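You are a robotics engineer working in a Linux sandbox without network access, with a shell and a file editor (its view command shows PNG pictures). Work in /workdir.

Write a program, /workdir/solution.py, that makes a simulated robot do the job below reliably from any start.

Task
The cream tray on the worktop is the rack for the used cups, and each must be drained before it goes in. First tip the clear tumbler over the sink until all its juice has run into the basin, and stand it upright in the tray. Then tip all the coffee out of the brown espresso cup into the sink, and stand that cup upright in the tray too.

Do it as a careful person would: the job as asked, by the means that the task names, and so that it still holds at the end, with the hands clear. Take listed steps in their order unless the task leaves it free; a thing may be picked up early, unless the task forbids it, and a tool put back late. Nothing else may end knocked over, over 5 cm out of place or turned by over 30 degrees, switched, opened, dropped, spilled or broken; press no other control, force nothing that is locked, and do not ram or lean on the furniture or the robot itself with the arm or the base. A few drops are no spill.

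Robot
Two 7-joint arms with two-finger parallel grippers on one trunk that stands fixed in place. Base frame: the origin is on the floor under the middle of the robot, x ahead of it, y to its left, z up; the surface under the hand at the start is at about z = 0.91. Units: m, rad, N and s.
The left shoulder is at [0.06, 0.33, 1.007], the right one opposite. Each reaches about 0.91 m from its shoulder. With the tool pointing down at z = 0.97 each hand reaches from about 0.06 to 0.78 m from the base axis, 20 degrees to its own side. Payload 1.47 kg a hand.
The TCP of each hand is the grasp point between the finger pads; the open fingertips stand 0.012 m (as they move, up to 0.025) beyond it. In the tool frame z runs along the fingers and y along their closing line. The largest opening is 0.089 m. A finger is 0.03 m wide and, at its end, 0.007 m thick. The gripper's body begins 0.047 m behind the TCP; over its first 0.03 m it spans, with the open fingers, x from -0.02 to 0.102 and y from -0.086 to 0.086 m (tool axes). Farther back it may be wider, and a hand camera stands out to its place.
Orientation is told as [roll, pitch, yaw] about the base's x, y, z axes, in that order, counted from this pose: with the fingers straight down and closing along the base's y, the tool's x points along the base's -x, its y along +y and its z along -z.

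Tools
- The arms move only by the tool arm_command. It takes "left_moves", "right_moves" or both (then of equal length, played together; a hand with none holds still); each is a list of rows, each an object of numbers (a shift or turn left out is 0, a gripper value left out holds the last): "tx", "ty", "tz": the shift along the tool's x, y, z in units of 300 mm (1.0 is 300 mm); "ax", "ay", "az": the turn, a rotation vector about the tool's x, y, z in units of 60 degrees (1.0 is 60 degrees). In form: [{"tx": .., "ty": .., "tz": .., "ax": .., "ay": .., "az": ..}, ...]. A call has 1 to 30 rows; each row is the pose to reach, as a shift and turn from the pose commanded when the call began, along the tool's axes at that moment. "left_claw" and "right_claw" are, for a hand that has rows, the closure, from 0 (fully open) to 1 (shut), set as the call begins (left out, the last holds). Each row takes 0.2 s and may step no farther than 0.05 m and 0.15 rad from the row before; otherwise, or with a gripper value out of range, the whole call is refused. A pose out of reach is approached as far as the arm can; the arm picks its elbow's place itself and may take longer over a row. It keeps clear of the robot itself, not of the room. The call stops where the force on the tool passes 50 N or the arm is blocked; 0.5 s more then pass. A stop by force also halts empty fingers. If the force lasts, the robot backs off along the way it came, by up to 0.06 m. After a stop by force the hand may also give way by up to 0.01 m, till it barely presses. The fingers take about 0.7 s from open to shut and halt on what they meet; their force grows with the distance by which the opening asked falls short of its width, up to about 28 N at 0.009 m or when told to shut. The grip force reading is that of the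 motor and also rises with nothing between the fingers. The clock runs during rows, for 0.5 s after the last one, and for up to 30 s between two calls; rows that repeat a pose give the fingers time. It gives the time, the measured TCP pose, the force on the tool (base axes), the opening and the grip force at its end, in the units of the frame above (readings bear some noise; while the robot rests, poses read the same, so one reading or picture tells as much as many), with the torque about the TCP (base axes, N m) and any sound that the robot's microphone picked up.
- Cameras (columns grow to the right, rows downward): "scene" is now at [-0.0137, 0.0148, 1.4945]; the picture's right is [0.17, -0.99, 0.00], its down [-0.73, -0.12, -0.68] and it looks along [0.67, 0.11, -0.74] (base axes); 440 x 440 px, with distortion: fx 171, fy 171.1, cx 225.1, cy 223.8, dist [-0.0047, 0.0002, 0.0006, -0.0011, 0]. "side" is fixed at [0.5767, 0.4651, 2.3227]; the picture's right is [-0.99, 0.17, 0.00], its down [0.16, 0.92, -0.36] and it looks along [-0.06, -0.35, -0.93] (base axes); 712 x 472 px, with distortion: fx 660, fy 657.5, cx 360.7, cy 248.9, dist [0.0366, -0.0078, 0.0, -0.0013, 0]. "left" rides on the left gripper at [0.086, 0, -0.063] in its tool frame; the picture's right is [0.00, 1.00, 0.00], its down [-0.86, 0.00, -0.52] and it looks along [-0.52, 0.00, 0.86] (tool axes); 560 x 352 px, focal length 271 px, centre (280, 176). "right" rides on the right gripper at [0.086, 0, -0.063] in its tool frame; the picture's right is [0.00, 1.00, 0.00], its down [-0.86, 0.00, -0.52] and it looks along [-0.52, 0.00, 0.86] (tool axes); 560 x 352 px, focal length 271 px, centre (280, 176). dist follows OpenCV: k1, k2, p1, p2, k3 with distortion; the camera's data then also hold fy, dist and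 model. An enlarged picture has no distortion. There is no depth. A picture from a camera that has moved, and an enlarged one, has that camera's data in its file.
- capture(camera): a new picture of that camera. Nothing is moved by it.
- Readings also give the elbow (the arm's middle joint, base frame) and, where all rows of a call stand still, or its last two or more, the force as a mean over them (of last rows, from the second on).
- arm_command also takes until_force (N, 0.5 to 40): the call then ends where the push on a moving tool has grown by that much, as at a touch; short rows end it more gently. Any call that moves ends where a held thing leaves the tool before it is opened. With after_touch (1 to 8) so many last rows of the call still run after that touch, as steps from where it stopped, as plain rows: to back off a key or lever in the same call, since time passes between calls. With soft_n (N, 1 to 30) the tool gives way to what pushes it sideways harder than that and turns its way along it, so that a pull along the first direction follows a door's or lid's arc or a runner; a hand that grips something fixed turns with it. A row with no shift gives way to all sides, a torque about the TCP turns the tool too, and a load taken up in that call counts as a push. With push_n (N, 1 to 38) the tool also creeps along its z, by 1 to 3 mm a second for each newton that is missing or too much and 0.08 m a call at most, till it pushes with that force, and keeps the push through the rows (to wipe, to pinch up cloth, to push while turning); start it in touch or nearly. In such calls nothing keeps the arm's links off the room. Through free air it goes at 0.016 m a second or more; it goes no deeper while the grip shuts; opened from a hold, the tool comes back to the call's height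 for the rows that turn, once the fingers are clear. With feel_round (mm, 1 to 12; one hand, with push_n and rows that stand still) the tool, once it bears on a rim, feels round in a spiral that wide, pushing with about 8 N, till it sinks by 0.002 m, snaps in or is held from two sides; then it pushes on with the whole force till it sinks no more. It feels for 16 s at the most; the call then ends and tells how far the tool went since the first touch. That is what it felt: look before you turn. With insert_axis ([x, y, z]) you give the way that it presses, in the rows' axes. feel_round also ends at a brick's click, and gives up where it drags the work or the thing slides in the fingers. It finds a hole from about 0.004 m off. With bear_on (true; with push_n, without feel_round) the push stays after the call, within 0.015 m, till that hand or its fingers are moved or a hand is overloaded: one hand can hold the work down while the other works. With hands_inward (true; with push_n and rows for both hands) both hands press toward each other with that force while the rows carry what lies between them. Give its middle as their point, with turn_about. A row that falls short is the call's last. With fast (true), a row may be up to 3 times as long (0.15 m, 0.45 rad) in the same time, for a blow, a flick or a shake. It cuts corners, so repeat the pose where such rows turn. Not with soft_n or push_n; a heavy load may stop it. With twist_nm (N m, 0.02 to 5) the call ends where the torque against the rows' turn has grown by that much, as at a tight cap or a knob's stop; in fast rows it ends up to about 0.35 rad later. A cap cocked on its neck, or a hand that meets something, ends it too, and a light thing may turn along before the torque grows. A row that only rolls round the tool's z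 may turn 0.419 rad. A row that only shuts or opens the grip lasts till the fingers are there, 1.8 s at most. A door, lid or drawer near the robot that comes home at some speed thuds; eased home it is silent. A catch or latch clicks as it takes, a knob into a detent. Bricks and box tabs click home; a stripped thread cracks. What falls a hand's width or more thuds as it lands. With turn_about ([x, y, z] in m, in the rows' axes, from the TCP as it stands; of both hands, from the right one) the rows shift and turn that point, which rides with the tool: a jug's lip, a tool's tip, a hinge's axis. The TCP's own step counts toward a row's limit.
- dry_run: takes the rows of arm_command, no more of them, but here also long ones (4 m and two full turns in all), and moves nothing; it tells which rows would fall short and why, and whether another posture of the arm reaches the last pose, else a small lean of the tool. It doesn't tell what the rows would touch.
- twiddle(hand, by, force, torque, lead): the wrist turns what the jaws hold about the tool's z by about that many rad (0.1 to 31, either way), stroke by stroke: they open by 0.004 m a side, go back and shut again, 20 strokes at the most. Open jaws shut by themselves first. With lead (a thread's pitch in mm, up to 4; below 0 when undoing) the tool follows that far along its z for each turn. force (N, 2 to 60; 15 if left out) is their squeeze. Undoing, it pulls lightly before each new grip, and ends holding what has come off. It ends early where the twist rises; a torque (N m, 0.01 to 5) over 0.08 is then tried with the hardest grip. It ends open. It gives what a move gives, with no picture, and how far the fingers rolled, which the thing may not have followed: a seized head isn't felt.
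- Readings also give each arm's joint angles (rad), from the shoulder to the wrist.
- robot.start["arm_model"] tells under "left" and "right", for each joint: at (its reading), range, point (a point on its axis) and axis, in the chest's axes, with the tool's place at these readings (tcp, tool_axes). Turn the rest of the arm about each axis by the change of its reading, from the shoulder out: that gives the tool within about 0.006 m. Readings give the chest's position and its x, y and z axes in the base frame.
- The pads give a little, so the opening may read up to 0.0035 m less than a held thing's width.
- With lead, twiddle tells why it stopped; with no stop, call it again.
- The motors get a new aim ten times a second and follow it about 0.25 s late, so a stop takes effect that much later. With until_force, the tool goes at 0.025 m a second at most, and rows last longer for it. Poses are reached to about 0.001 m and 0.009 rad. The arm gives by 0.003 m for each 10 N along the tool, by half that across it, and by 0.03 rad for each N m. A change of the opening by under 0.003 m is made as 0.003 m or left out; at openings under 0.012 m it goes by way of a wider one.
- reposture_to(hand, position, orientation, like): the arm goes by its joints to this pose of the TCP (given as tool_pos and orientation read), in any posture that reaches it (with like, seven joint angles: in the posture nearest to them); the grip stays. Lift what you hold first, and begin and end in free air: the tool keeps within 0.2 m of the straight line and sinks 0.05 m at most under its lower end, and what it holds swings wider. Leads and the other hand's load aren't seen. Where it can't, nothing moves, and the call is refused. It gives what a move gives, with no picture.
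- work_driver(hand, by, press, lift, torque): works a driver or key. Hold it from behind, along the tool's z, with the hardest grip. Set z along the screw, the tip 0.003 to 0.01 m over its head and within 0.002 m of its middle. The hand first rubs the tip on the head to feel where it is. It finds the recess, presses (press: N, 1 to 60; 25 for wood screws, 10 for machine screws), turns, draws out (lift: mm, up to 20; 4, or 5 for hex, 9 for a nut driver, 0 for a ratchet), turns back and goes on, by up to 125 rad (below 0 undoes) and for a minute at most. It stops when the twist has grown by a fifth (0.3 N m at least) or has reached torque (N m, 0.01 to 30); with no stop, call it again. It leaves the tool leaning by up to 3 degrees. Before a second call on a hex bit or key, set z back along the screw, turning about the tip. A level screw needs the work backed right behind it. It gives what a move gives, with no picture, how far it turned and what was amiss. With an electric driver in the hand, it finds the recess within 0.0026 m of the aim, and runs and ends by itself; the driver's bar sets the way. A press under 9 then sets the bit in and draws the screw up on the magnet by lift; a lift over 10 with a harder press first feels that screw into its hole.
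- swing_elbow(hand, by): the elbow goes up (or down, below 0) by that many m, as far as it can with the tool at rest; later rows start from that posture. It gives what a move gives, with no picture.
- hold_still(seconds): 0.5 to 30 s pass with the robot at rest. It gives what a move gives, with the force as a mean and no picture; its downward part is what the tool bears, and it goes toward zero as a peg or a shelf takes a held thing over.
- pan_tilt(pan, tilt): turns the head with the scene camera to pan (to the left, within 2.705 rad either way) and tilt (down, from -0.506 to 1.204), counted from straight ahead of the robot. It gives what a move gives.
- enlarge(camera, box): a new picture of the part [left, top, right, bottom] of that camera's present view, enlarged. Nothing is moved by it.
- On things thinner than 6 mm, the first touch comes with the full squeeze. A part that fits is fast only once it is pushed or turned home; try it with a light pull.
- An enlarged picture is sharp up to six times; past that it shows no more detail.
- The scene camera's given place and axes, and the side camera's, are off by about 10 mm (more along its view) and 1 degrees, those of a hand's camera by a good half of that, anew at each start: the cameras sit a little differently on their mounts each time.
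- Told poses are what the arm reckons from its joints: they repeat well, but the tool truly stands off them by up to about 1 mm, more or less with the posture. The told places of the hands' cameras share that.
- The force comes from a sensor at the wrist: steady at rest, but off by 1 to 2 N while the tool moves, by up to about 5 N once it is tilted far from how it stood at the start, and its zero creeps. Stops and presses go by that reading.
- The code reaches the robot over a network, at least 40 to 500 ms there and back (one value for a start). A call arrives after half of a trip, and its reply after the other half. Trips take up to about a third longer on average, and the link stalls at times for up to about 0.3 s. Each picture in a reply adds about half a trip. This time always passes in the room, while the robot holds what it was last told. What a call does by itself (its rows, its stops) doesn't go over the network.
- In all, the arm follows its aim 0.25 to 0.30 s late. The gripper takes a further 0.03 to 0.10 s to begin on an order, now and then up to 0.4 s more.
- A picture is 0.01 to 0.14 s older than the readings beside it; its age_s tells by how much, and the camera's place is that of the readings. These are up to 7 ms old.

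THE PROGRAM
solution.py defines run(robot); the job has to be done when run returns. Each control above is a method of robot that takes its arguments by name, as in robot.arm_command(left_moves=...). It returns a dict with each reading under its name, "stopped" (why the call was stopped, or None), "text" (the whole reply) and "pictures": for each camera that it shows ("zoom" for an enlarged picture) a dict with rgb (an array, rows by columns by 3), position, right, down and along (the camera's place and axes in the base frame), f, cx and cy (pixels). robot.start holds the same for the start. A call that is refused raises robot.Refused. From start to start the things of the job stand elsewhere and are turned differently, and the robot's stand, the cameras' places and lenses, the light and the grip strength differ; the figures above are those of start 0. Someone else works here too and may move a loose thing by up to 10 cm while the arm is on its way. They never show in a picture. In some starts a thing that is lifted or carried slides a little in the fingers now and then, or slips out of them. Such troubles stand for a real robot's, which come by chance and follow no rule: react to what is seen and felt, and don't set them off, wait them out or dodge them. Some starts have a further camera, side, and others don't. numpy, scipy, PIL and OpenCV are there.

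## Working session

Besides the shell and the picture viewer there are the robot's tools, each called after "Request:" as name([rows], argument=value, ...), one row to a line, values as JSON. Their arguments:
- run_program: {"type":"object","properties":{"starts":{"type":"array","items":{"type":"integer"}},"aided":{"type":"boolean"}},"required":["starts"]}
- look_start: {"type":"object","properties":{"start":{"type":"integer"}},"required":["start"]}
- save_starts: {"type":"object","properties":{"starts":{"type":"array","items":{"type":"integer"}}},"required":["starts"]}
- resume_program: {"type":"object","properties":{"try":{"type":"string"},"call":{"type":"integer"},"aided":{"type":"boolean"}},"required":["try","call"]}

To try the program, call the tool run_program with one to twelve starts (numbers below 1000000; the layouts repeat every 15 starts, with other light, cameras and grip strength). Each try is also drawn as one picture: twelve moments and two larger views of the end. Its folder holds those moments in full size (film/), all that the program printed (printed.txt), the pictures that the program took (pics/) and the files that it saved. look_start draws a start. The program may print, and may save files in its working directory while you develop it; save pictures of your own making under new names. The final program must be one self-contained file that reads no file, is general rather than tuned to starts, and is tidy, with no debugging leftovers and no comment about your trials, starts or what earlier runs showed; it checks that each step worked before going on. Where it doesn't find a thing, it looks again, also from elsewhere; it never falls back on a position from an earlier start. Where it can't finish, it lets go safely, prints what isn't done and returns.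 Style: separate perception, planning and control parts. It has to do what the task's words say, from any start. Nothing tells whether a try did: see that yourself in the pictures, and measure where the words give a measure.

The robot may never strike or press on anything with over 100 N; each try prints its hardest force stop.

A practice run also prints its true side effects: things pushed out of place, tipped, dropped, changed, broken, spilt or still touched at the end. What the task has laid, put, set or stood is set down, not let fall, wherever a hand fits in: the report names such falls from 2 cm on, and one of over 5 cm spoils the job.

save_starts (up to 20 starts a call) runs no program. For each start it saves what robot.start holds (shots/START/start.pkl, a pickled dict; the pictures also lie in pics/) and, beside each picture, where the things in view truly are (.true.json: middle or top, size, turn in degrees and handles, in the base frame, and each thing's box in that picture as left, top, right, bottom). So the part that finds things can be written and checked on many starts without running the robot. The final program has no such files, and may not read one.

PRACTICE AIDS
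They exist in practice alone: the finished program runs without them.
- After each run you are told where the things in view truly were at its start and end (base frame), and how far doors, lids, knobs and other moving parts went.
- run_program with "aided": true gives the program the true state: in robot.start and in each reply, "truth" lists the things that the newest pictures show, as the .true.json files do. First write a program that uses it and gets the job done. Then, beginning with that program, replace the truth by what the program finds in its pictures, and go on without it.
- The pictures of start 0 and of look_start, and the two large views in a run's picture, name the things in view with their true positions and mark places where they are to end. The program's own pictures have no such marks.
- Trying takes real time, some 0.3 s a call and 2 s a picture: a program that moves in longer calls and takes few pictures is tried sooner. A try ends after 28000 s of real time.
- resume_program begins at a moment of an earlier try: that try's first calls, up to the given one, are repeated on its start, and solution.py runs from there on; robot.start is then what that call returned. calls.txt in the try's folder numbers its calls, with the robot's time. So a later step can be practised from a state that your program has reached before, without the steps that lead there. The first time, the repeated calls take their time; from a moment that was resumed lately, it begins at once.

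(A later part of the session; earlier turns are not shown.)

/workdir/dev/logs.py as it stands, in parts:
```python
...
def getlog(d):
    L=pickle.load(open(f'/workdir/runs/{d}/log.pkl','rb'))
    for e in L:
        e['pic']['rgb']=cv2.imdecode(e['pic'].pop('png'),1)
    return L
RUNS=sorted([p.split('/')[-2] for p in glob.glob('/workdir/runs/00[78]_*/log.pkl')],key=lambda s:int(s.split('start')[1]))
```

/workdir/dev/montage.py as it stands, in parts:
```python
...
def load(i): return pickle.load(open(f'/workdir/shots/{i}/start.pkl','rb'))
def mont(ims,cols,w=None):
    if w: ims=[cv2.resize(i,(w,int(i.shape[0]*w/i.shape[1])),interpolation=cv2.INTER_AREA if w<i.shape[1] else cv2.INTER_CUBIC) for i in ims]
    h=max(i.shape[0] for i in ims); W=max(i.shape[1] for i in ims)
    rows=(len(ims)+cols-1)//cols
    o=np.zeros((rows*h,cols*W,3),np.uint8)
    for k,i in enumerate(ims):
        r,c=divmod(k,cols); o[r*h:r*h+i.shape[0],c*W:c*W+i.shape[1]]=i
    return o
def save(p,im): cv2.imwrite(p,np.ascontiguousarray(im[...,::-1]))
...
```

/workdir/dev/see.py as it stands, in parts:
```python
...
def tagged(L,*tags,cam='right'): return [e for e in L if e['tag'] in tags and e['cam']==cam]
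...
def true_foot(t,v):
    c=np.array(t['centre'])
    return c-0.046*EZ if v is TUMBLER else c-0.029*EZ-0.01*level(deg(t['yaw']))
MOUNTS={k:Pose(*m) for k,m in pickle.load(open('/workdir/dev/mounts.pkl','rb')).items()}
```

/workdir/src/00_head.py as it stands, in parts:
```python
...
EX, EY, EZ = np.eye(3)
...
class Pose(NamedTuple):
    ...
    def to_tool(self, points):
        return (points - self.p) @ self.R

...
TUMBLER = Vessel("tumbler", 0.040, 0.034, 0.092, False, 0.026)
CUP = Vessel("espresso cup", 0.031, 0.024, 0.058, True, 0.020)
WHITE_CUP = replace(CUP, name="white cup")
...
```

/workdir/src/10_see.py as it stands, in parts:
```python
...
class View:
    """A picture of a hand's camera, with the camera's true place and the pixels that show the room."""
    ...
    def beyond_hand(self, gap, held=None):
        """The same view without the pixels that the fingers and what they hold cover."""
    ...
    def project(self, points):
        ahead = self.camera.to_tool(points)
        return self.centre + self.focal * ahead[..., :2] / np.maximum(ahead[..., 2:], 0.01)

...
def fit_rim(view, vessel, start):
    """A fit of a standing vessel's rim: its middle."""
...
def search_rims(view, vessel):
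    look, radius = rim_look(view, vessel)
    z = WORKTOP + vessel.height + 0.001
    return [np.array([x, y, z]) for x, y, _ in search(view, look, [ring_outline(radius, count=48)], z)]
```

```bash
cd /workdir && cat dev/aided.py && cat dev/see.py dev/logs.py dev/montage.py dev/plantest.py
```

```text
import pickle
LOG=[]
def things(r):
    T={}
    for t in r['truth']:
        n=t['name']
        if n=='espresso cup': n='white' if abs(t['yaw']-90)<0.6 and t['centre'][1]<-0.3 and t['centre'][0]<0.52 else 'cup'
        T[n]=t
    return T
def pose_of(r,h): return Pose(np.array(r[h+'_tool_pos']),Rotation.from_euler('xyz',r[h+'_orientation']).as_matrix()@TOOL_AT_REST)
def rows(a,poses):
    return [dict(zip(('tx','ty','tz','ax','ay','az'),map(float,[*(a.to_tool(p.p)/0.3),*(turn_vector(a.R.T@p.R)/deg(60))]))) for p in poses]
class J:
    def __init__(s,robot):
        s.robot=robot;s.r=robot.start;s.scene=Scene();s.T={};s.seen={}
        s.chain=Chain(s.r['arm_model']['right'],Pose(np.array(s.r['chest position']),np.array(s.r['chest axes']).T))
        s.upd(robot.start)
    def upd(s,r):
        T=things(r);s.T.update(T);sc=s.scene
        if 'sink bowl' in T:
            sk=np.array(T['sink bowl']['centre'][:2]);sc.basin=Rectangle(sk,0.,BASIN_HALF)
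            sc.clutter.update({'kettle':Post(sk+[0.037,-0.835],0.1,0.25),'soap':Post(sk+[0.207,-0.35],0.05,0.18)})
        if 'bread tray' in T: sc.tray=Rectangle(np.array(T['bread tray']['centre'][:2]),deg(T['bread tray']['yaw']),TRAY_HALF)
        if 'tumbler' in T: sc.vessels[TUMBLER]=Standing(TUMBLER,np.array(T['tumbler']['centre'])-0.046*EZ)
        if 'cup' in T:
            y=deg(T['cup']['yaw']);sc.vessels[CUP]=Standing(CUP,np.array(T['cup']['centre'])-0.029*EZ-0.01*level(y),y)
        if 'white' in T: sc.clutter['white']=Post(np.array(T['white']['centre'][:2])-[0,.01],0.051,0.06)
    @property
    def pose(s): return pose_of(s.r,'right')
    def plan(s): return Planner(s.chain,s.scene,s.pose,np.array(s.r['right_joint angles']))
    def snap(s,tag,cam='right'):
        r=s.robot.capture(camera=cam);s.upd(r);p=dict(r['pictures'][cam]);p['png']=cv2.imencode('.png',p.pop('rgb'))[1]
        LOG.append(dict(tag=tag,cam=cam,pic=p,read={k:v for k,v in s.r.items() if k not in('pictures','truth')},truth=things(r)))
        for k,v in things(r).items():
            if k in s.seen and k in('bread tray','white') and np.abs(np.subtract(s.seen[k],v['centre'])).max()>0.002: print('  CHANGED',tag,k,s.seen[k],v['centre'],v['yaw'])
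            s.seen[k]=v['centre']
    def play(s,poses,tag='',**kw):
        for i in range(0,len(poses),30):
            ch=poses[i:i+30];s.r=r=s.robot.arm_command(right_moves=rows(s.pose,ch),**kw)
            e=np.linalg.norm(s.pose.p-ch[-1].p)
            print(tag,'t',r['time'],r['right_tool_pos'],'e%.4f'%e,'F',r['right_wrist_force'],'g',r['right_finger_gap'],r['right_grip_force'],r['stopped'] or '', [l for l in r['text'].split('\n') if 'sound' in l or 'heard' in l] or '')
            if r['stopped']: break
    def go(s,path,tag='',step=0.04,swing=0.12,**kw): s.play(sample_path([s.pose]+path,step,swing,3),tag,**kw)
    def pick(s,gen,then):
        for k,(path,x) in zip(range(6),gen):
            full=path+then(x)
            d=s.robot.dry_run(right_moves=rows(s.pose,full[:30]))
            if 'every row is in reach' in d['text']: return path,x
            print('DRY',d['text'])
        raise RuntimeError('no plan')
    def reheld(s,held):
        t=s.T['tumbler' if held.vessel is TUMBLER else 'cup'];c=s.pose.to_tool(np.array(t['centre']))
        if held.vessel is CUP: c=c-0.01*(level(deg(t['yaw']))@s.pose.R)
        rim=c+held.axis*held.vessel.height/2;print('  INHAND shift',np.round((rim-held.rim)@s.pose.R.T,4),'tilt',t['tilt'])
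        return replace(held,rim=rim)
    def run(s):
        lp=pose_of(s.r,'left');rp=s.pose
        front=Pose(np.array([0.38,-0.22,1.24]),leaning(0,deg(35)))
        L=sample_path([lp,Pose(np.array([0.27,0.52,1.27]),lp.R)],0.04,0.12,3)
        R=sample_path([rp,Pose(front.p,rp.R)],0.04,0.12,3);n=max(len(L),len(R));L+=L[-1:]*(n-len(L));R+=R[-1:]*(n-len(R))
        s.r=s.robot.arm_command(left_moves=rows(lp,L),right_moves=rows(rp,R));s.snap('left','left');s.snap('s0')
        s.go([Pose(front.p,rp.R@turn(EZ*np.pi/2)),Pose(front.p,rp.R@turn(EZ*3.1))],'flip',swing=0.3)
        s.go([front]);s.snap('front')
        s.go([Pose(np.array([0.50,-0.22,1.21]),leaning(0,deg(46)))]);s.snap('back')
        for v in (TUMBLER,CUP):
          for attempt in range(3):
            if v is CUP or attempt: s.go([raised(s.pose,1.12),Pose(np.array([0.42,-0.15,1.2]),leaning(0,deg(38)))]);s.snap('front2')
            for k in range(3):
                th=s.scene.vessels[v]
                path,g=s.pick(s.plan().grasps(th),lambda g:[g]);s.go(path,'pre');s.snap('pre_'+v.name)
                if np.linalg.norm(th.foot-s.scene.vessels[v].foot)<0.002: break
                print('MOVED',th.foot,s.scene.vessels[v].foot)
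            s.go([g],'at',step=0.02);s.snap('at_'+v.name)
            s.play([s.pose]*4,'shut',right_claw=1);s.snap('shut_'+v.name)
            held=Held.taken(th,s.pose);g=s.pose;s.go([s.pose.moved(0.04*EZ)],'lift',step=0.015);s.snap('lift_'+v.name)
            if s.r['right_finger_gap']<0.04 or s.r['stopped']: print('LOST');s.play([s.pose]*4,'open',right_claw=0);continue
            h2=s.reheld(held)
            if np.linalg.norm(h2.rim-held.rim)>0.008:
                print('SLID');s.play(sample_path([s.pose,g],0.003,0.1),'touch',until_force=3);s.snap('back_'+v.name)
                s.play([s.pose]*4,'open',right_claw=0);s.go([backed_off(s.pose)],'off',step=0.02);continue
            tilts=deg(np.r_[np.arange(0,42,6),np.arange(42,112.1,3.5)])
            path,ps=s.pick(s.plan().pours(held,tilts),lambda ps:ps[2::3]);s.go(path,'carry',step=0.03);s.snap('over_'+v.name);s.reheld(held)
            if s.r['right_finger_gap']<0.04 or s.r['stopped']: print('LOST');s.snap('lost','scene');s.play([s.pose]*4,'open',right_claw=0);return
            s.go(ps[1:8],'tip',swing=0.12);s.go(ps[8:],'tip',swing=0.07,step=0.02);s.snap('tipped_'+v.name);s.snap('tipped_'+v.name,'left');s.play([s.pose]*5,'hold')
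            s.go(ps[::-1][1:],'untip');s.snap('drained_'+v.name);held=s.reheld(held)
            tr=s.scene.tray;h=s.plan().outward(tr.centre);look=Pose(at_height(tr.centre,1.14)-0.15*level(h),hanging(-held.axis,h))
            path=s.plan().way_to(look,np.vstack([hand_balls(0.08),load_balls(held)]),obstacles(s.scene,v));s.go(path,'look',step=0.035);s.snap('look_'+v.name);held=s.reheld(held)
            if s.r['right_finger_gap']<0.04 or s.r['stopped']: print('LOST');s.snap('lost','scene');s.play([s.pose]*4,'open',right_claw=0);return
            path,p=s.pick(s.plan().placings(held),lambda p:[p]);s.go(path,'hover',step=0.03);s.snap('hover_'+v.name);s.reheld(held)
            s.go([p.moved(0.02*EZ)],'near',step=0.015)
            s.play(sample_path([s.pose,p.moved(-0.01*EZ)],0.002,0.1),'touch',until_force=3);print('expected',p.p);s.snap('down_'+v.name)
            s.play([s.pose]*4,'open',right_claw=0);s.go([backed_off(s.pose)],'off',step=0.02);s.snap('put_'+v.name);break
        s.go([raised(s.pose,1.15),Pose(np.array([0.50,-0.22,1.21]),leaning(0,deg(46)))]);s.snap('end')
def run(robot):
    import contextlib
    with open('log.txt','w') as f, contextlib.redirect_stdout(f):
        try: J(robot).run()
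        finally: pickle.dump(LOG,open('log.pkl','wb'))
import sys;sys.path.insert(0,'/workdir/dev')
from logs import *
import time
exec(open('/workdir/src/00_head.py').read()+open('/workdir/src/10_see.py').read()+open('/workdir/src/20_plan.py').read())
def tagged(L,*tags,cam='right'): return [e for e in L if e['tag'] in tags and e['cam']==cam]
def draw(view,outline,im=None,S=2,col=(0,255,0)):
    if im is None: im=cv2.resize((255*(view.rgb/255.)**0.7).astype(np.uint8),None,fx=S,fy=S,interpolation=cv2.INTER_CUBIC)
    for u,v in view.project(outline.points)*S:
        if abs(u)<5000 and abs(v)<5000: cv2.circle(im,(int(u),int(v)),1,col,-1)
    return im
def true_foot(t,v):
    c=np.array(t['centre'])
    return c-0.046*EZ if v is TUMBLER else c-0.029*EZ-0.01*level(deg(t['yaw']))
MOUNTS={k:Pose(*m) for k,m in pickle.load(open('/workdir/dev/mounts.pkl','rb')).items()}
import sys;sys.path.insert(0,'/workdir/dev')
import pickle,glob,cv2,numpy as np
from montage import *
def getlog(d):
    L=pickle.load(open(f'/workdir/runs/{d}/log.pkl','rb'))
    for e in L:
        e['pic']['rgb']=cv2.imdecode(e['pic'].pop('png'),1)
    return L
RUNS=sorted([p.split('/')[-2] for p in glob.glob('/workdir/runs/00[78]_*/log.pkl')],key=lambda s:int(s.split('start')[1]))
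import pickle,numpy as np,cv2,sys
def load(i): return pickle.load(open(f'/workdir/shots/{i}/start.pkl','rb'))
def mont(ims,cols,w=None):
    if w: ims=[cv2.resize(i,(w,int(i.shape[0]*w/i.shape[1])),interpolation=cv2.INTER_AREA if w<i.shape[1] else cv2.INTER_CUBIC) for i in ims]
    h=max(i.shape[0] for i in ims); W=max(i.shape[1] for i in ims)
    rows=(len(ims)+cols-1)//cols
    o=np.zeros((rows*h,cols*W,3),np.uint8)
    for k,i in enumerate(ims):
        r,c=divmod(k,cols); o[r*h:r*h+i.shape[0],c*W:c*W+i.shape[1]]=i
    return o
def save(p,im): cv2.imwrite(p,np.ascontiguousarray(im[...,::-1]))
def lab(im,t):
    im=np.ascontiguousarray(im).copy(); cv2.putText(im,str(t),(5,20),0,0.6,(255,255,0),2); return im
if __name__=='__main__':
    for cam,cols in (('scene',4),('right',3),('left',3),('side',3)):
        ims=[lab(load(i)['pictures'][cam]['rgb'],i) for i in range(15)]
        save(f'/workdir/view/m_{cam}.png',mont(ims,cols,w=560 if cam=='side' else None))
import sys;sys.path.insert(0,'/workdir/dev')
from vis import load,truth
import time
exec(open('/workdir/src/00_head.py').read()+open('/workdir/src/20_plan.py').read())
def scene_of(T):
    sk=np.array(T['sink bowl']['centre'][:2]);y=deg(T['cup']['yaw'])
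    s=Scene(Rectangle(sk,0.,BASIN_HALF),Rectangle(np.array(T['bread tray']['centre'][:2]),deg(T['bread tray']['yaw']),TRAY_HALF))
    s.vessels[TUMBLER]=Standing(TUMBLER,at_height(T['tumbler']['centre'],WORKTOP))
    s.vessels[CUP]=Standing(CUP,at_height(T['cup']['centre'],WORKTOP)-0.01*level(y),y)
    s.clutter={'kettle':Post(sk+[0.037,-0.835],0.1,0.25),'soap':Post(sk+[0.207,-0.35],0.05,0.18)}
    if 'white' in T: s.clutter['white']=Post(np.array(T['white']['centre'][:2])-[0,.01],0.051,0.06)
    return s
def advance(ch,q,pose,path):
    for g in sample_path([pose]+path,0.03,0.15):
        for _ in range(5):
            P,pts,ax=ch.forward(q);e=np.r_[g.p-P.p,turn_vector(g.R@P.R.T)]
            J=np.vstack([np.cross(ax,P.p-pts).T,ax.T]);q=q+J.T@np.linalg.solve(J@J.T+1e-4*np.eye(6),e)
    return q,path[-1]
def hp(P): return 'h%4.0f p%3.0f'%(np.degrees(bearing(P.R[:,2])),np.degrees(np.arccos(-P.R[2,2])))
def sim(i,sc,verbose=True):
    s=load(i);ch=Chain(s['arm_model']['right'],Pose(np.array(s['chest position']),np.array(s['chest axes']).T))
    q=ch.zero;pose=ch.forward(q)[0]
    mid=Pose(np.array([.38,-.22,1.24]),pose.R@turn(EZ*np.pi/2))
    q,pose=advance(ch,q,pose,[mid,Pose(np.array([.38,-.22,1.24]),leaning(0,deg(35)))])
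    out=f'{i}'
    for v in (TUMBLER,CUP):
        t0=time.time()
        r=next(Planner(ch,sc,pose,q).grasps(sc.vessels[v]),None)
        if r is None: return out+' NOGRASP '+v.name
        path,g=r;q,pose=advance(ch,q,pose,path+[g]);out+=f' | {hp(g)} d{(sc.vessels[v].rim[2]-g.p[2])*1e3:.0f} j4 {q[3]:.2f}'
        held=Held.taken(sc.vessels[v],g);q,pose=advance(ch,q,pose,[g.moved(.03*EZ)])
        r=next(Planner(ch,sc,pose,q).pours(held,np.linspace(0,FULL_TILT,15)),None)
        if r is None: return out+' NOPOUR '+v.name
        path,ps=r;out+=f' pour z{path[-2].p[2]:.2f}/{len(path)} {hp(ps[-1])} z{ps[-1].p[2]:.2f} s{np.sign(ps[-1].R[2,1]):.0f}';q,pose=advance(ch,q,pose,path+ps+ps[::-1])
        r=next(Planner(ch,sc,pose,q).placings(held),None)
        if r is None: return out+' NOPLACE '+v.name
        path,p=r;q,pose=advance(ch,q,pose,path+[p,backed_off(p)])
        sc.vessels[v]=Standing(v,p.to_base(held.foot),bearing(p.R@held.handle))
        out+=f' put z{path[-2].p[2]:.2f}/{len(path)} {hp(p)} {np.round(sc.tray.to_local(sc.vessels[v].foot[:2])*1e3).astype(int)} {time.time()-t0:.1f}s'
    return out
if __name__=='__main__':
    for i in range(15): print(sim(i,scene_of(truth(i))))
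```

```bash
cd /workdir && cat > dev/rimtest.py <<'EOF'
from see import *
import collections
res=collections.defaultdict(list)
t0=time.time();n=0
for d in RUNS:
    L=getlog(d);m=MOUNTS[d] if d in MOUNTS else None
    known={}
    for e in L:
        known.update(e['truth'])
        if e['cam']!='right' or e['tag'] not in('s0','front','back','front2','end','pre_tumbler','pre_espresso cup','put_tumbler','put_espresso cup','at_tumbler','at_espresso cup'): continue
        v=View(e['pic'],m).beyond_hand(e['read']['right_finger_gap'])
        for ves,key in((TUMBLER,'tumbler'),(CUP,'cup'),(WHITE_CUP,'white')):
            tf=true_foot(e['truth'][key],ves) if key in e['truth'] else None
            fits=[fit_rim(v,ves,s) for s in search_rims(v,ves)];n+=1
            got=False
            for k,f in enumerate(fits):
                near=[kk for kk,vv in(('tumbler',TUMBLER),('cup',CUP),('white',WHITE_CUP)) if kk in e['truth'] and np.linalg.norm(true_foot(e['truth'][kk],vv)[:2]-f.params[:2])<0.04]
                err=np.linalg.norm(f.params[:2]-tf[:2]) if tf is not None else 9
                res[key].append((d,e['tag'],k,err,f.seen,f.support,near,f.params));got|=err<0.012
            if tf is not None and not got:
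                f=fit_rim(v,ves,tf+ves.height*EZ)
                res[key+'_missed'].append((d,e['tag'],round(f.seen,2),round(f.support,2)))
print((time.time()-t0)/n)
pickle.dump(dict(res),open('/tmp/rims.pkl','wb'))
for key in('tumbler','cup','white'):
    print('==',key)
    T=[r for r in res[key] if r[3]<0.012];F=[r for r in res[key] if r[3]>=0.012]
    print('true',len(T),'support pct',np.round(np.percentile([r[5] for r in T if r[4]>0.5],[0,2,10,50]),2),'first',np.mean([r[2]==0 for r in T]))
    print(' weakest',[(r[0][4:],r[1],round(r[4],2),round(r[5],2)) for r in sorted([r for r in T if r[4]>0.5],key=lambda r:r[5])[:6]])
    print(' false best',[(r[0][4:],r[1],round(r[3],3),round(r[4],2),round(r[5],2),r[6]) for r in sorted([r for r in F if r[4]>0.5],key=lambda r:-r[5])[:10]])
    print(' missed',[m for m in res[key+'_missed'] if m[2]>0.5])
EOF
cd dev && python -c "
import pickle;print(list(pickle.load(open('mounts.pkl','rb')).keys()))" && python rimtest.py
```

```text
['007_start0', '007_start1', '007_start2', '008_start3', '008_start4', '008_start5', '008_start6', '008_start7', '008_start8', '008_start9', '008_start10', '008_start11', '008_start12', '008_start13', '008_start14']
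0.12900789294924056
== tumbler
true 108 support pct [0.53 0.73 0.81 0.97] first 0.9907407407407407
 weakest [('start5', 's0', np.float64(1.0), np.float64(0.53)), ('start2', 'put_espresso cup', np.float64(0.88), np.float64(0.73)), ('start8', 'front', np.float64(1.0), np.float64(0.74)), ('start2', 'front', np.float64(1.0), np.float64(0.79)), ('start6', 'front', np.float64(1.0), np.float64(0.79)), ('start9', 'end', np.float64(1.0), np.float64(0.79))]
 false best [('start5', 'back', np.float64(0.076), np.float64(0.51), np.float64(0.43), []), ('start3', 'pre_espresso cup', np.float64(0.278), np.float64(0.65), np.float64(0.4), []), ('start7', 'pre_espresso cup', np.float64(0.229), np.float64(0.62), np.float64(0.4), []), ('start10', 'pre_espresso cup', np.float64(0.433), np.float64(0.56), np.float64(0.4), []), ('start12', 'end', np.float64(0.467), np.float64(0.6), np.float64(0.4), []), ('start7', 'at_tumbler', np.float64(0.073), np.float64(0.62), np.float64(0.38), []), ('start13', 'pre_espresso cup', np.float64(0.275), np.float64(0.67), np.float64(0.38), []), ('start11', 'back', np.float64(0.261), np.float64(0.71), np.float64(0.37), []), ('start4', 'pre_espresso cup', np.float64(0.257), np.float64(0.6), np.float64(0.37), []), ('start6', 'at_espresso cup', np.float64(0.376), np.float64(0.53), np.float64(0.37), [])]
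 missed []
== cup
true 122 support pct [0.84 0.91 0.94 0.98] first 0.7786885245901639
 weakest [('start7', 'front2', np.float64(0.76), np.float64(0.84)), ('start9', 'at_tumbler', np.float64(0.73), np.float64(0.84)), ('start10', 'end', np.float64(1.0), np.float64(0.91)), ('start7', 'at_espresso cup', np.float64(0.64), np.float64(0.91)), ('start2', 'end', np.float64(1.0), np.float64(0.92)), ('start9', 'pre_tumbler', np.float64(1.0), np.float64(0.92))]
 false best [('start0', 's0', np.float64(0.211), np.float64(1.0), np.float64(1.0), ['tumbler']), ('start0', 'pre_tumbler', np.float64(0.213), np.float64(1.0), np.float64(1.0), ['tumbler']), ('start1', 's0', np.float64(0.252), np.float64(1.0), np.float64(1.0), ['tumbler']), ('start1', 'front', np.float64(0.251), np.float64(1.0), np.float64(1.0), ['tumbler']), ('start1', 'back', np.float64(0.252), np.float64(1.0), np.float64(1.0), ['tumbler']), ('start1', 'pre_tumbler', np.float64(0.252), np.float64(1.0), np.float64(1.0), ['tumbler']), ('start2', 'front', np.float64(0.182), np.float64(1.0), np.float64(1.0), ['tumbler']), ('start2', 'pre_tumbler', np.float64(0.182), np.float64(1.0), np.float64(1.0), ['tumbler']), ('start3', 's0', np.float64(0.188), np.float64(1.0), np.float64(1.0), ['tumbler']), ('start3', 'front', np.float64(0.185), np.float64(1.0), np.float64(1.0), ['tumbler'])]
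 missed []
== white
true 38 support pct [0.81 0.86 0.9  0.98] first 0.7631578947368421
 weakest [('start1', 's0', np.float64(1.0), np.float64(0.81)), ('start11', 'front2', np.float64(1.0), np.float64(0.88)), ('start6', 's0', np.float64(1.0), np.float64(0.89)), ('start9', 's0', np.float64(1.0), np.float64(0.89)), ('start10', 's0', np.float64(1.0), np.float64(0.9)), ('start14', 'front', np.float64(1.0), np.float64(0.92))]
 false best [('start5', 'at_tumbler', np.float64(0.098), np.float64(0.83), np.float64(0.98), ['tumbler']), ('start4', 'pre_tumbler', np.float64(0.348), np.float64(1.0), np.float64(0.96), ['tumbler']), ('start10', 'back', np.float64(0.282), np.float64(1.0), np.float64(0.96), ['cup']), ('start1', 'pre_tumbler', np.float64(0.399), np.float64(0.78), np.float64(0.95), []), ('start0', 'put_tumbler', np.float64(0.464), np.float64(1.0), np.float64(0.94), ['tumbler']), ('start6', 'pre_tumbler', np.float64(0.141), np.float64(1.0), np.float64(0.94), ['tumbler']), ('start7', 'front', np.float64(0.158), np.float64(1.0), np.float64(0.94), ['tumbler']), ('start8', 'front', np.float64(0.166), np.float64(1.0), np.float64(0.94), ['tumbler']), ('start11', 'front', np.float64(0.237), np.float64(1.0), np.float64(0.94), ['tumbler']), ('start12', 'pre_tumbler', np.float64(0.31), np.float64(1.0), np.float64(0.94), ['tumbler'])]
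 missed [('007_start2', 'front', np.float64(0.51), np.float64(1.0)), ('008_start4', 'front', np.float64(0.67), np.float64(1.0)), ('008_start5', 'front2', np.float64(0.57), np.float64(1.0)), ('008_start6', 'front2', np.float64(0.62), np.float64(1.0)), ('008_start7', 'front2', np.float64(0.65), np.float64(0.96)), ('008_start8', 'pre_tumbler', np.float64(0.65), np.float64(1.0)), ('008_start10', 'back', np.float64(0.54), np.float64(0.97)), ('008_start10', 'front2', np.float64(0.65), np.float64(0.98)), ('008_start10', 'end', np.float64(0.53), np.float64(0.97))]
```

```bash
cd /workdir/dev && cat > crops.py <<'EOF'
from see import *
def crop(v,c,r,S=160):
    p=v.project(c);s=r*v.focal/v.camera.to_tool(c)[2]
    M=np.array([[2*s/S,0,p[0]-s],[0,2*s/S,p[1]-s]])
    return cv2.warpAffine(v.rgb,M,(S,S),flags=cv2.INTER_CUBIC|cv2.WARP_INVERSE_MAP)
if __name__=='__main__':
  ims=[]
  for d in RUNS:
    L=getlog(d);m=MOUNTS[d]
    for tag,key,ves in(('front','cup',CUP),('pre_espresso cup','cup',CUP),('put_espresso cup','cup',CUP),('front','white',WHITE_CUP),('front','tumbler',TUMBLER)):
        es=tagged(L,tag)
        if es and key in es[0]['truth']:
            e=es[0];v=View(e['pic'],m);ims.append(lab(crop(v,true_foot(e['truth'][key],ves)+ves.height*0.7*EZ,0.065,140),d.split('start')[1]))
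        else: ims.append(np.zeros((140,140,3),np.uint8))
  save('/workdir/view/crops.png',mont(ims,10))
EOF
python crops.py
```

```text
(no output)
```

View /workdir/view/crops.png

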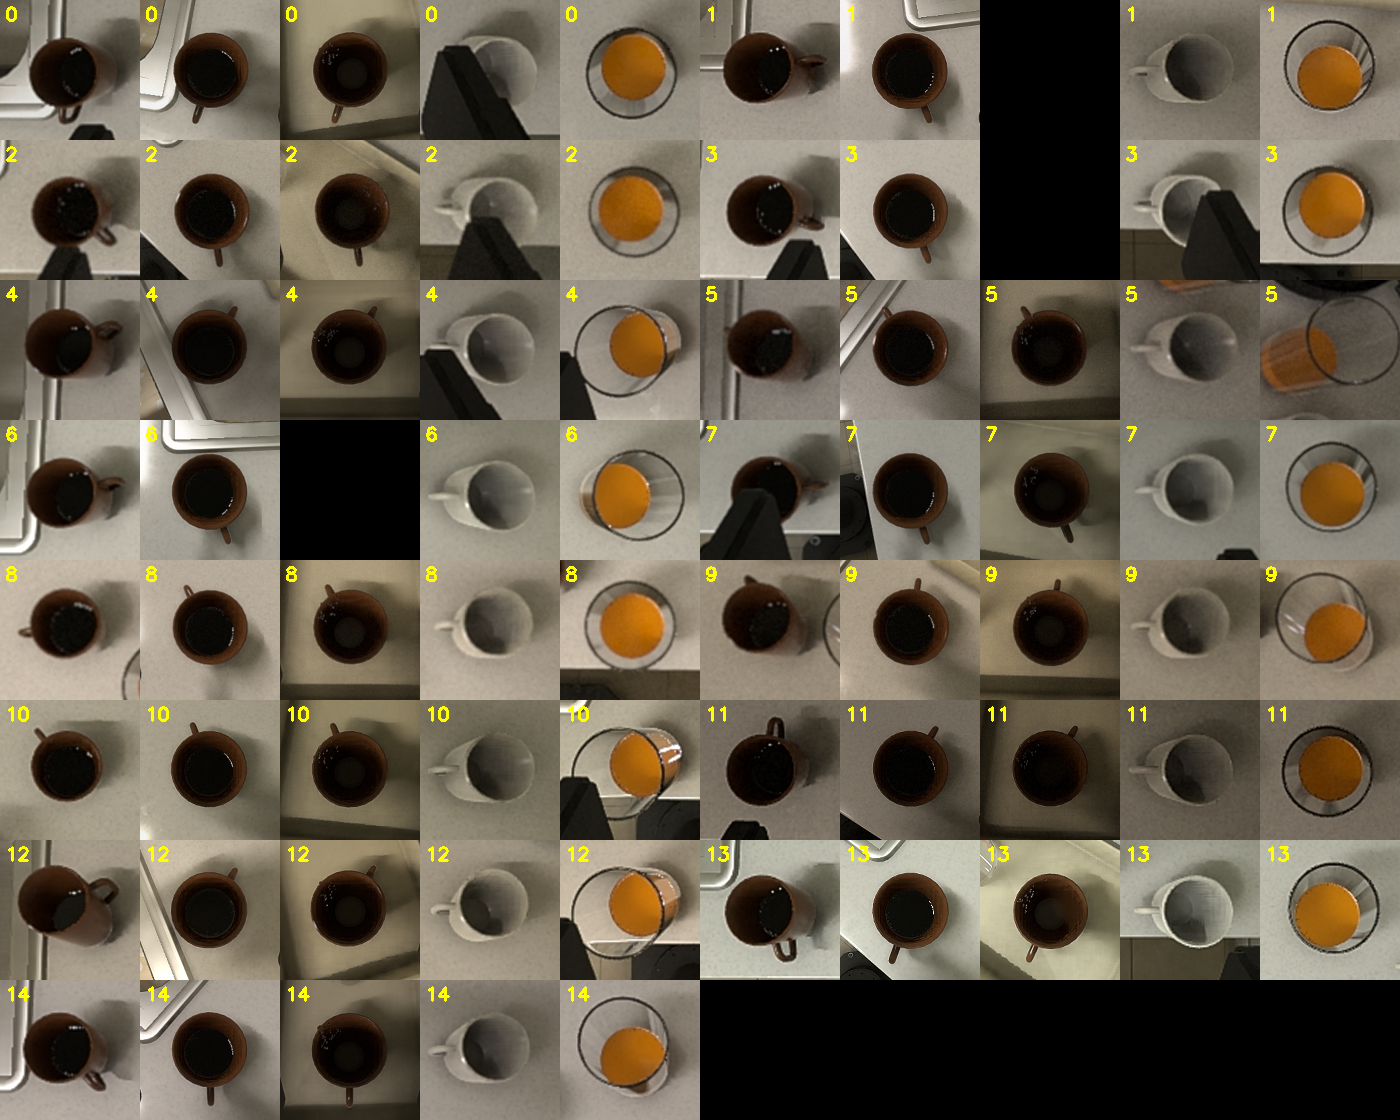

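```bash
cd /workdir/dev && python - <<'EOF'
from see import *
ims=[]
for d in RUNS[::2]:
    L=getlog(d)
    for tag in('front','back'):
        e=tagged(L,tag)[0];ims.append(lab((255*(e['pic']['rgb']/255.)**0.7).astype(np.uint8),d.split('start')[1]+tag))
save('/workdir/view/fb.png',mont(ims,4,w=440))
print([ (k,v['centre'],v.get('size')) for k,v in tagged(L,'back')[0]['truth'].items()])
EOF
```

```text
[('tumbler', [0.509, -0.159, 0.956], [0.08, 0.078, 0.092]), ('sink bowl', [0.634, 0.3, 0.752], [0.468, 0.381, 0.316]), ('bread tray', [0.767, -0.29, 0.93], [0.3, 0.18, 0.04]), ('cup', [0.441, -0.033, 0.939], [0.082, 0.062, 0.058]), ('white', [0.475, -0.411, 0.939], [0.082, 0.062, 0.058]), ('kettle lid', [0.671, -0.535, 1.125], None), ('soap dispenser pump', [0.84, -0.04, 1.068], None), ('kettle', [0.67, -0.563, 1.024], [0.219, 0.156, 0.196])]
```

View /workdir/view/fb.png

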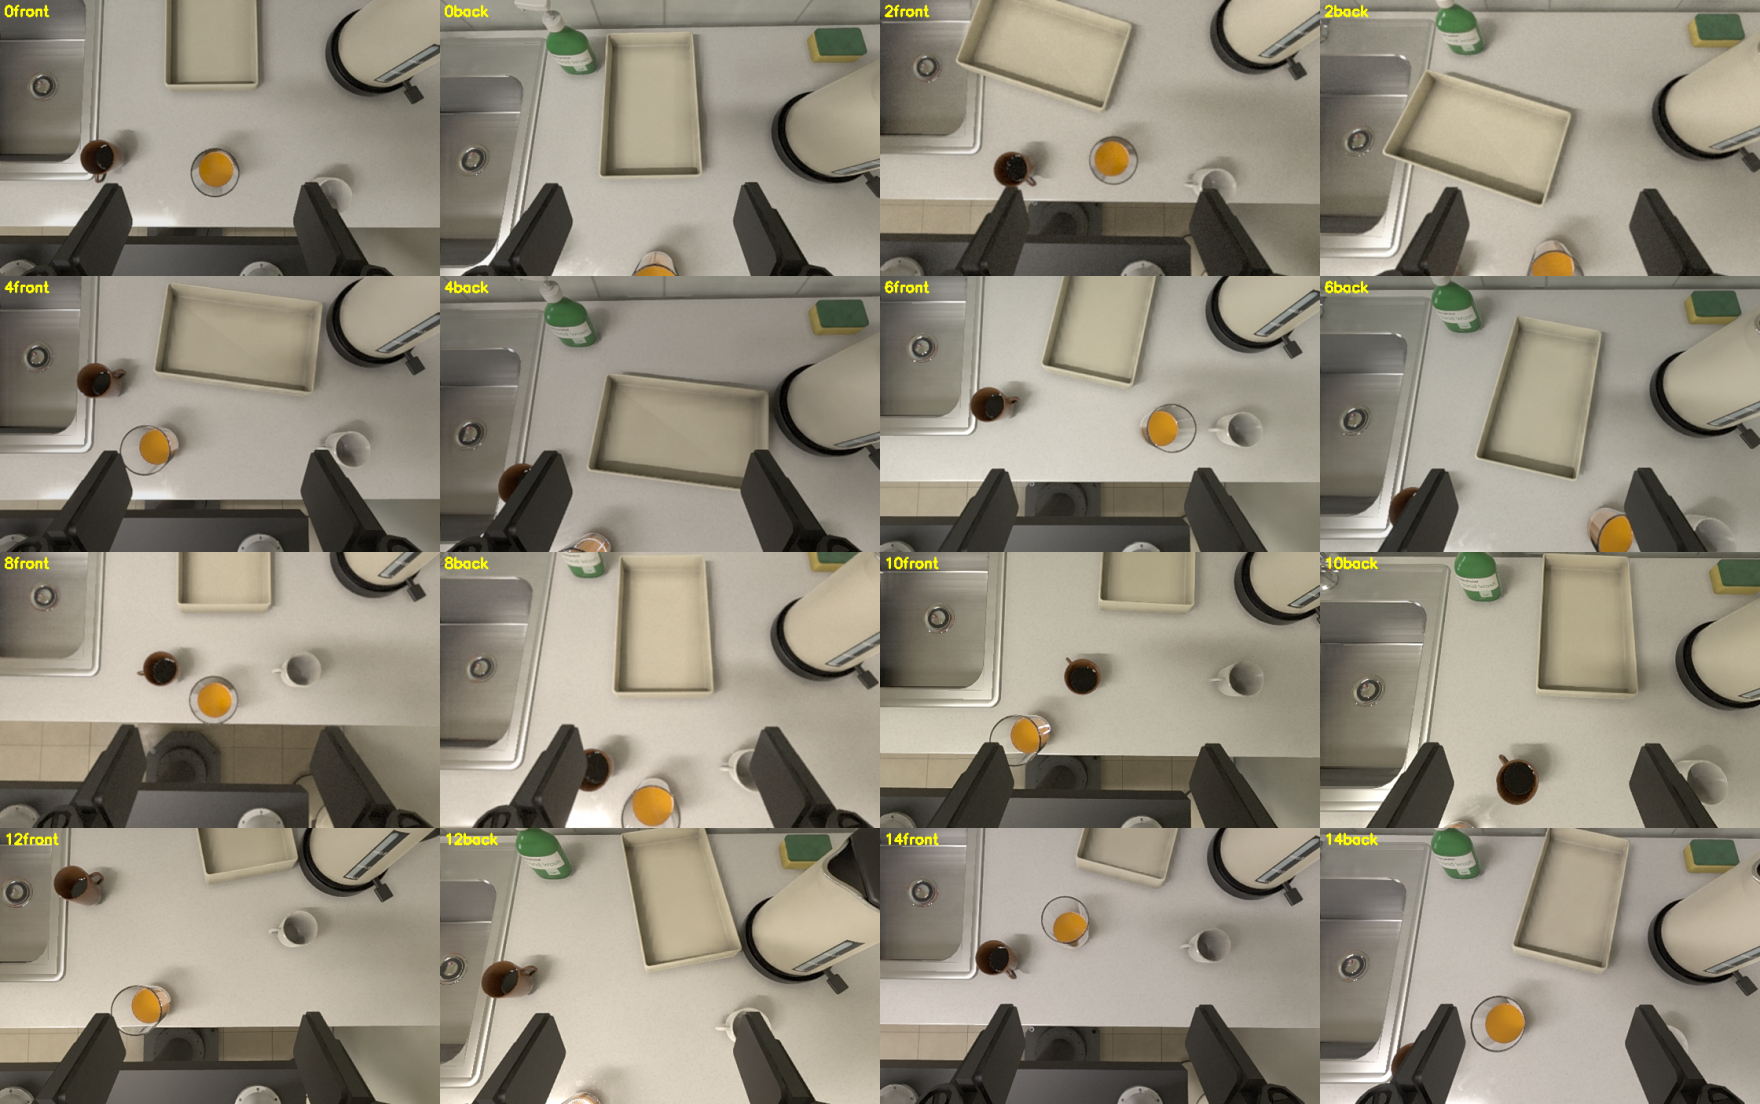

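```bash
cd /workdir/dev && python - <<'EOF'
from see import *
ims=[]
for d in ['007_start0','008_start5','008_start11','008_start13','008_start14']:
    L=getlog(d)
    for tag in('lift_tumbler','drained_tumbler','lift_espresso cup','drained_espresso cup'):
        e=tagged(L,tag)[0];im=e['pic']['rgb'][60:352,110:450]
        ims.append(lab((255*(im/255.)**0.5).astype(np.uint8),d.split('start')[1]+tag))
save('/workdir/view/fb.png',mont(ims,4,w=400))
EOF
```

```text
(no output)
```

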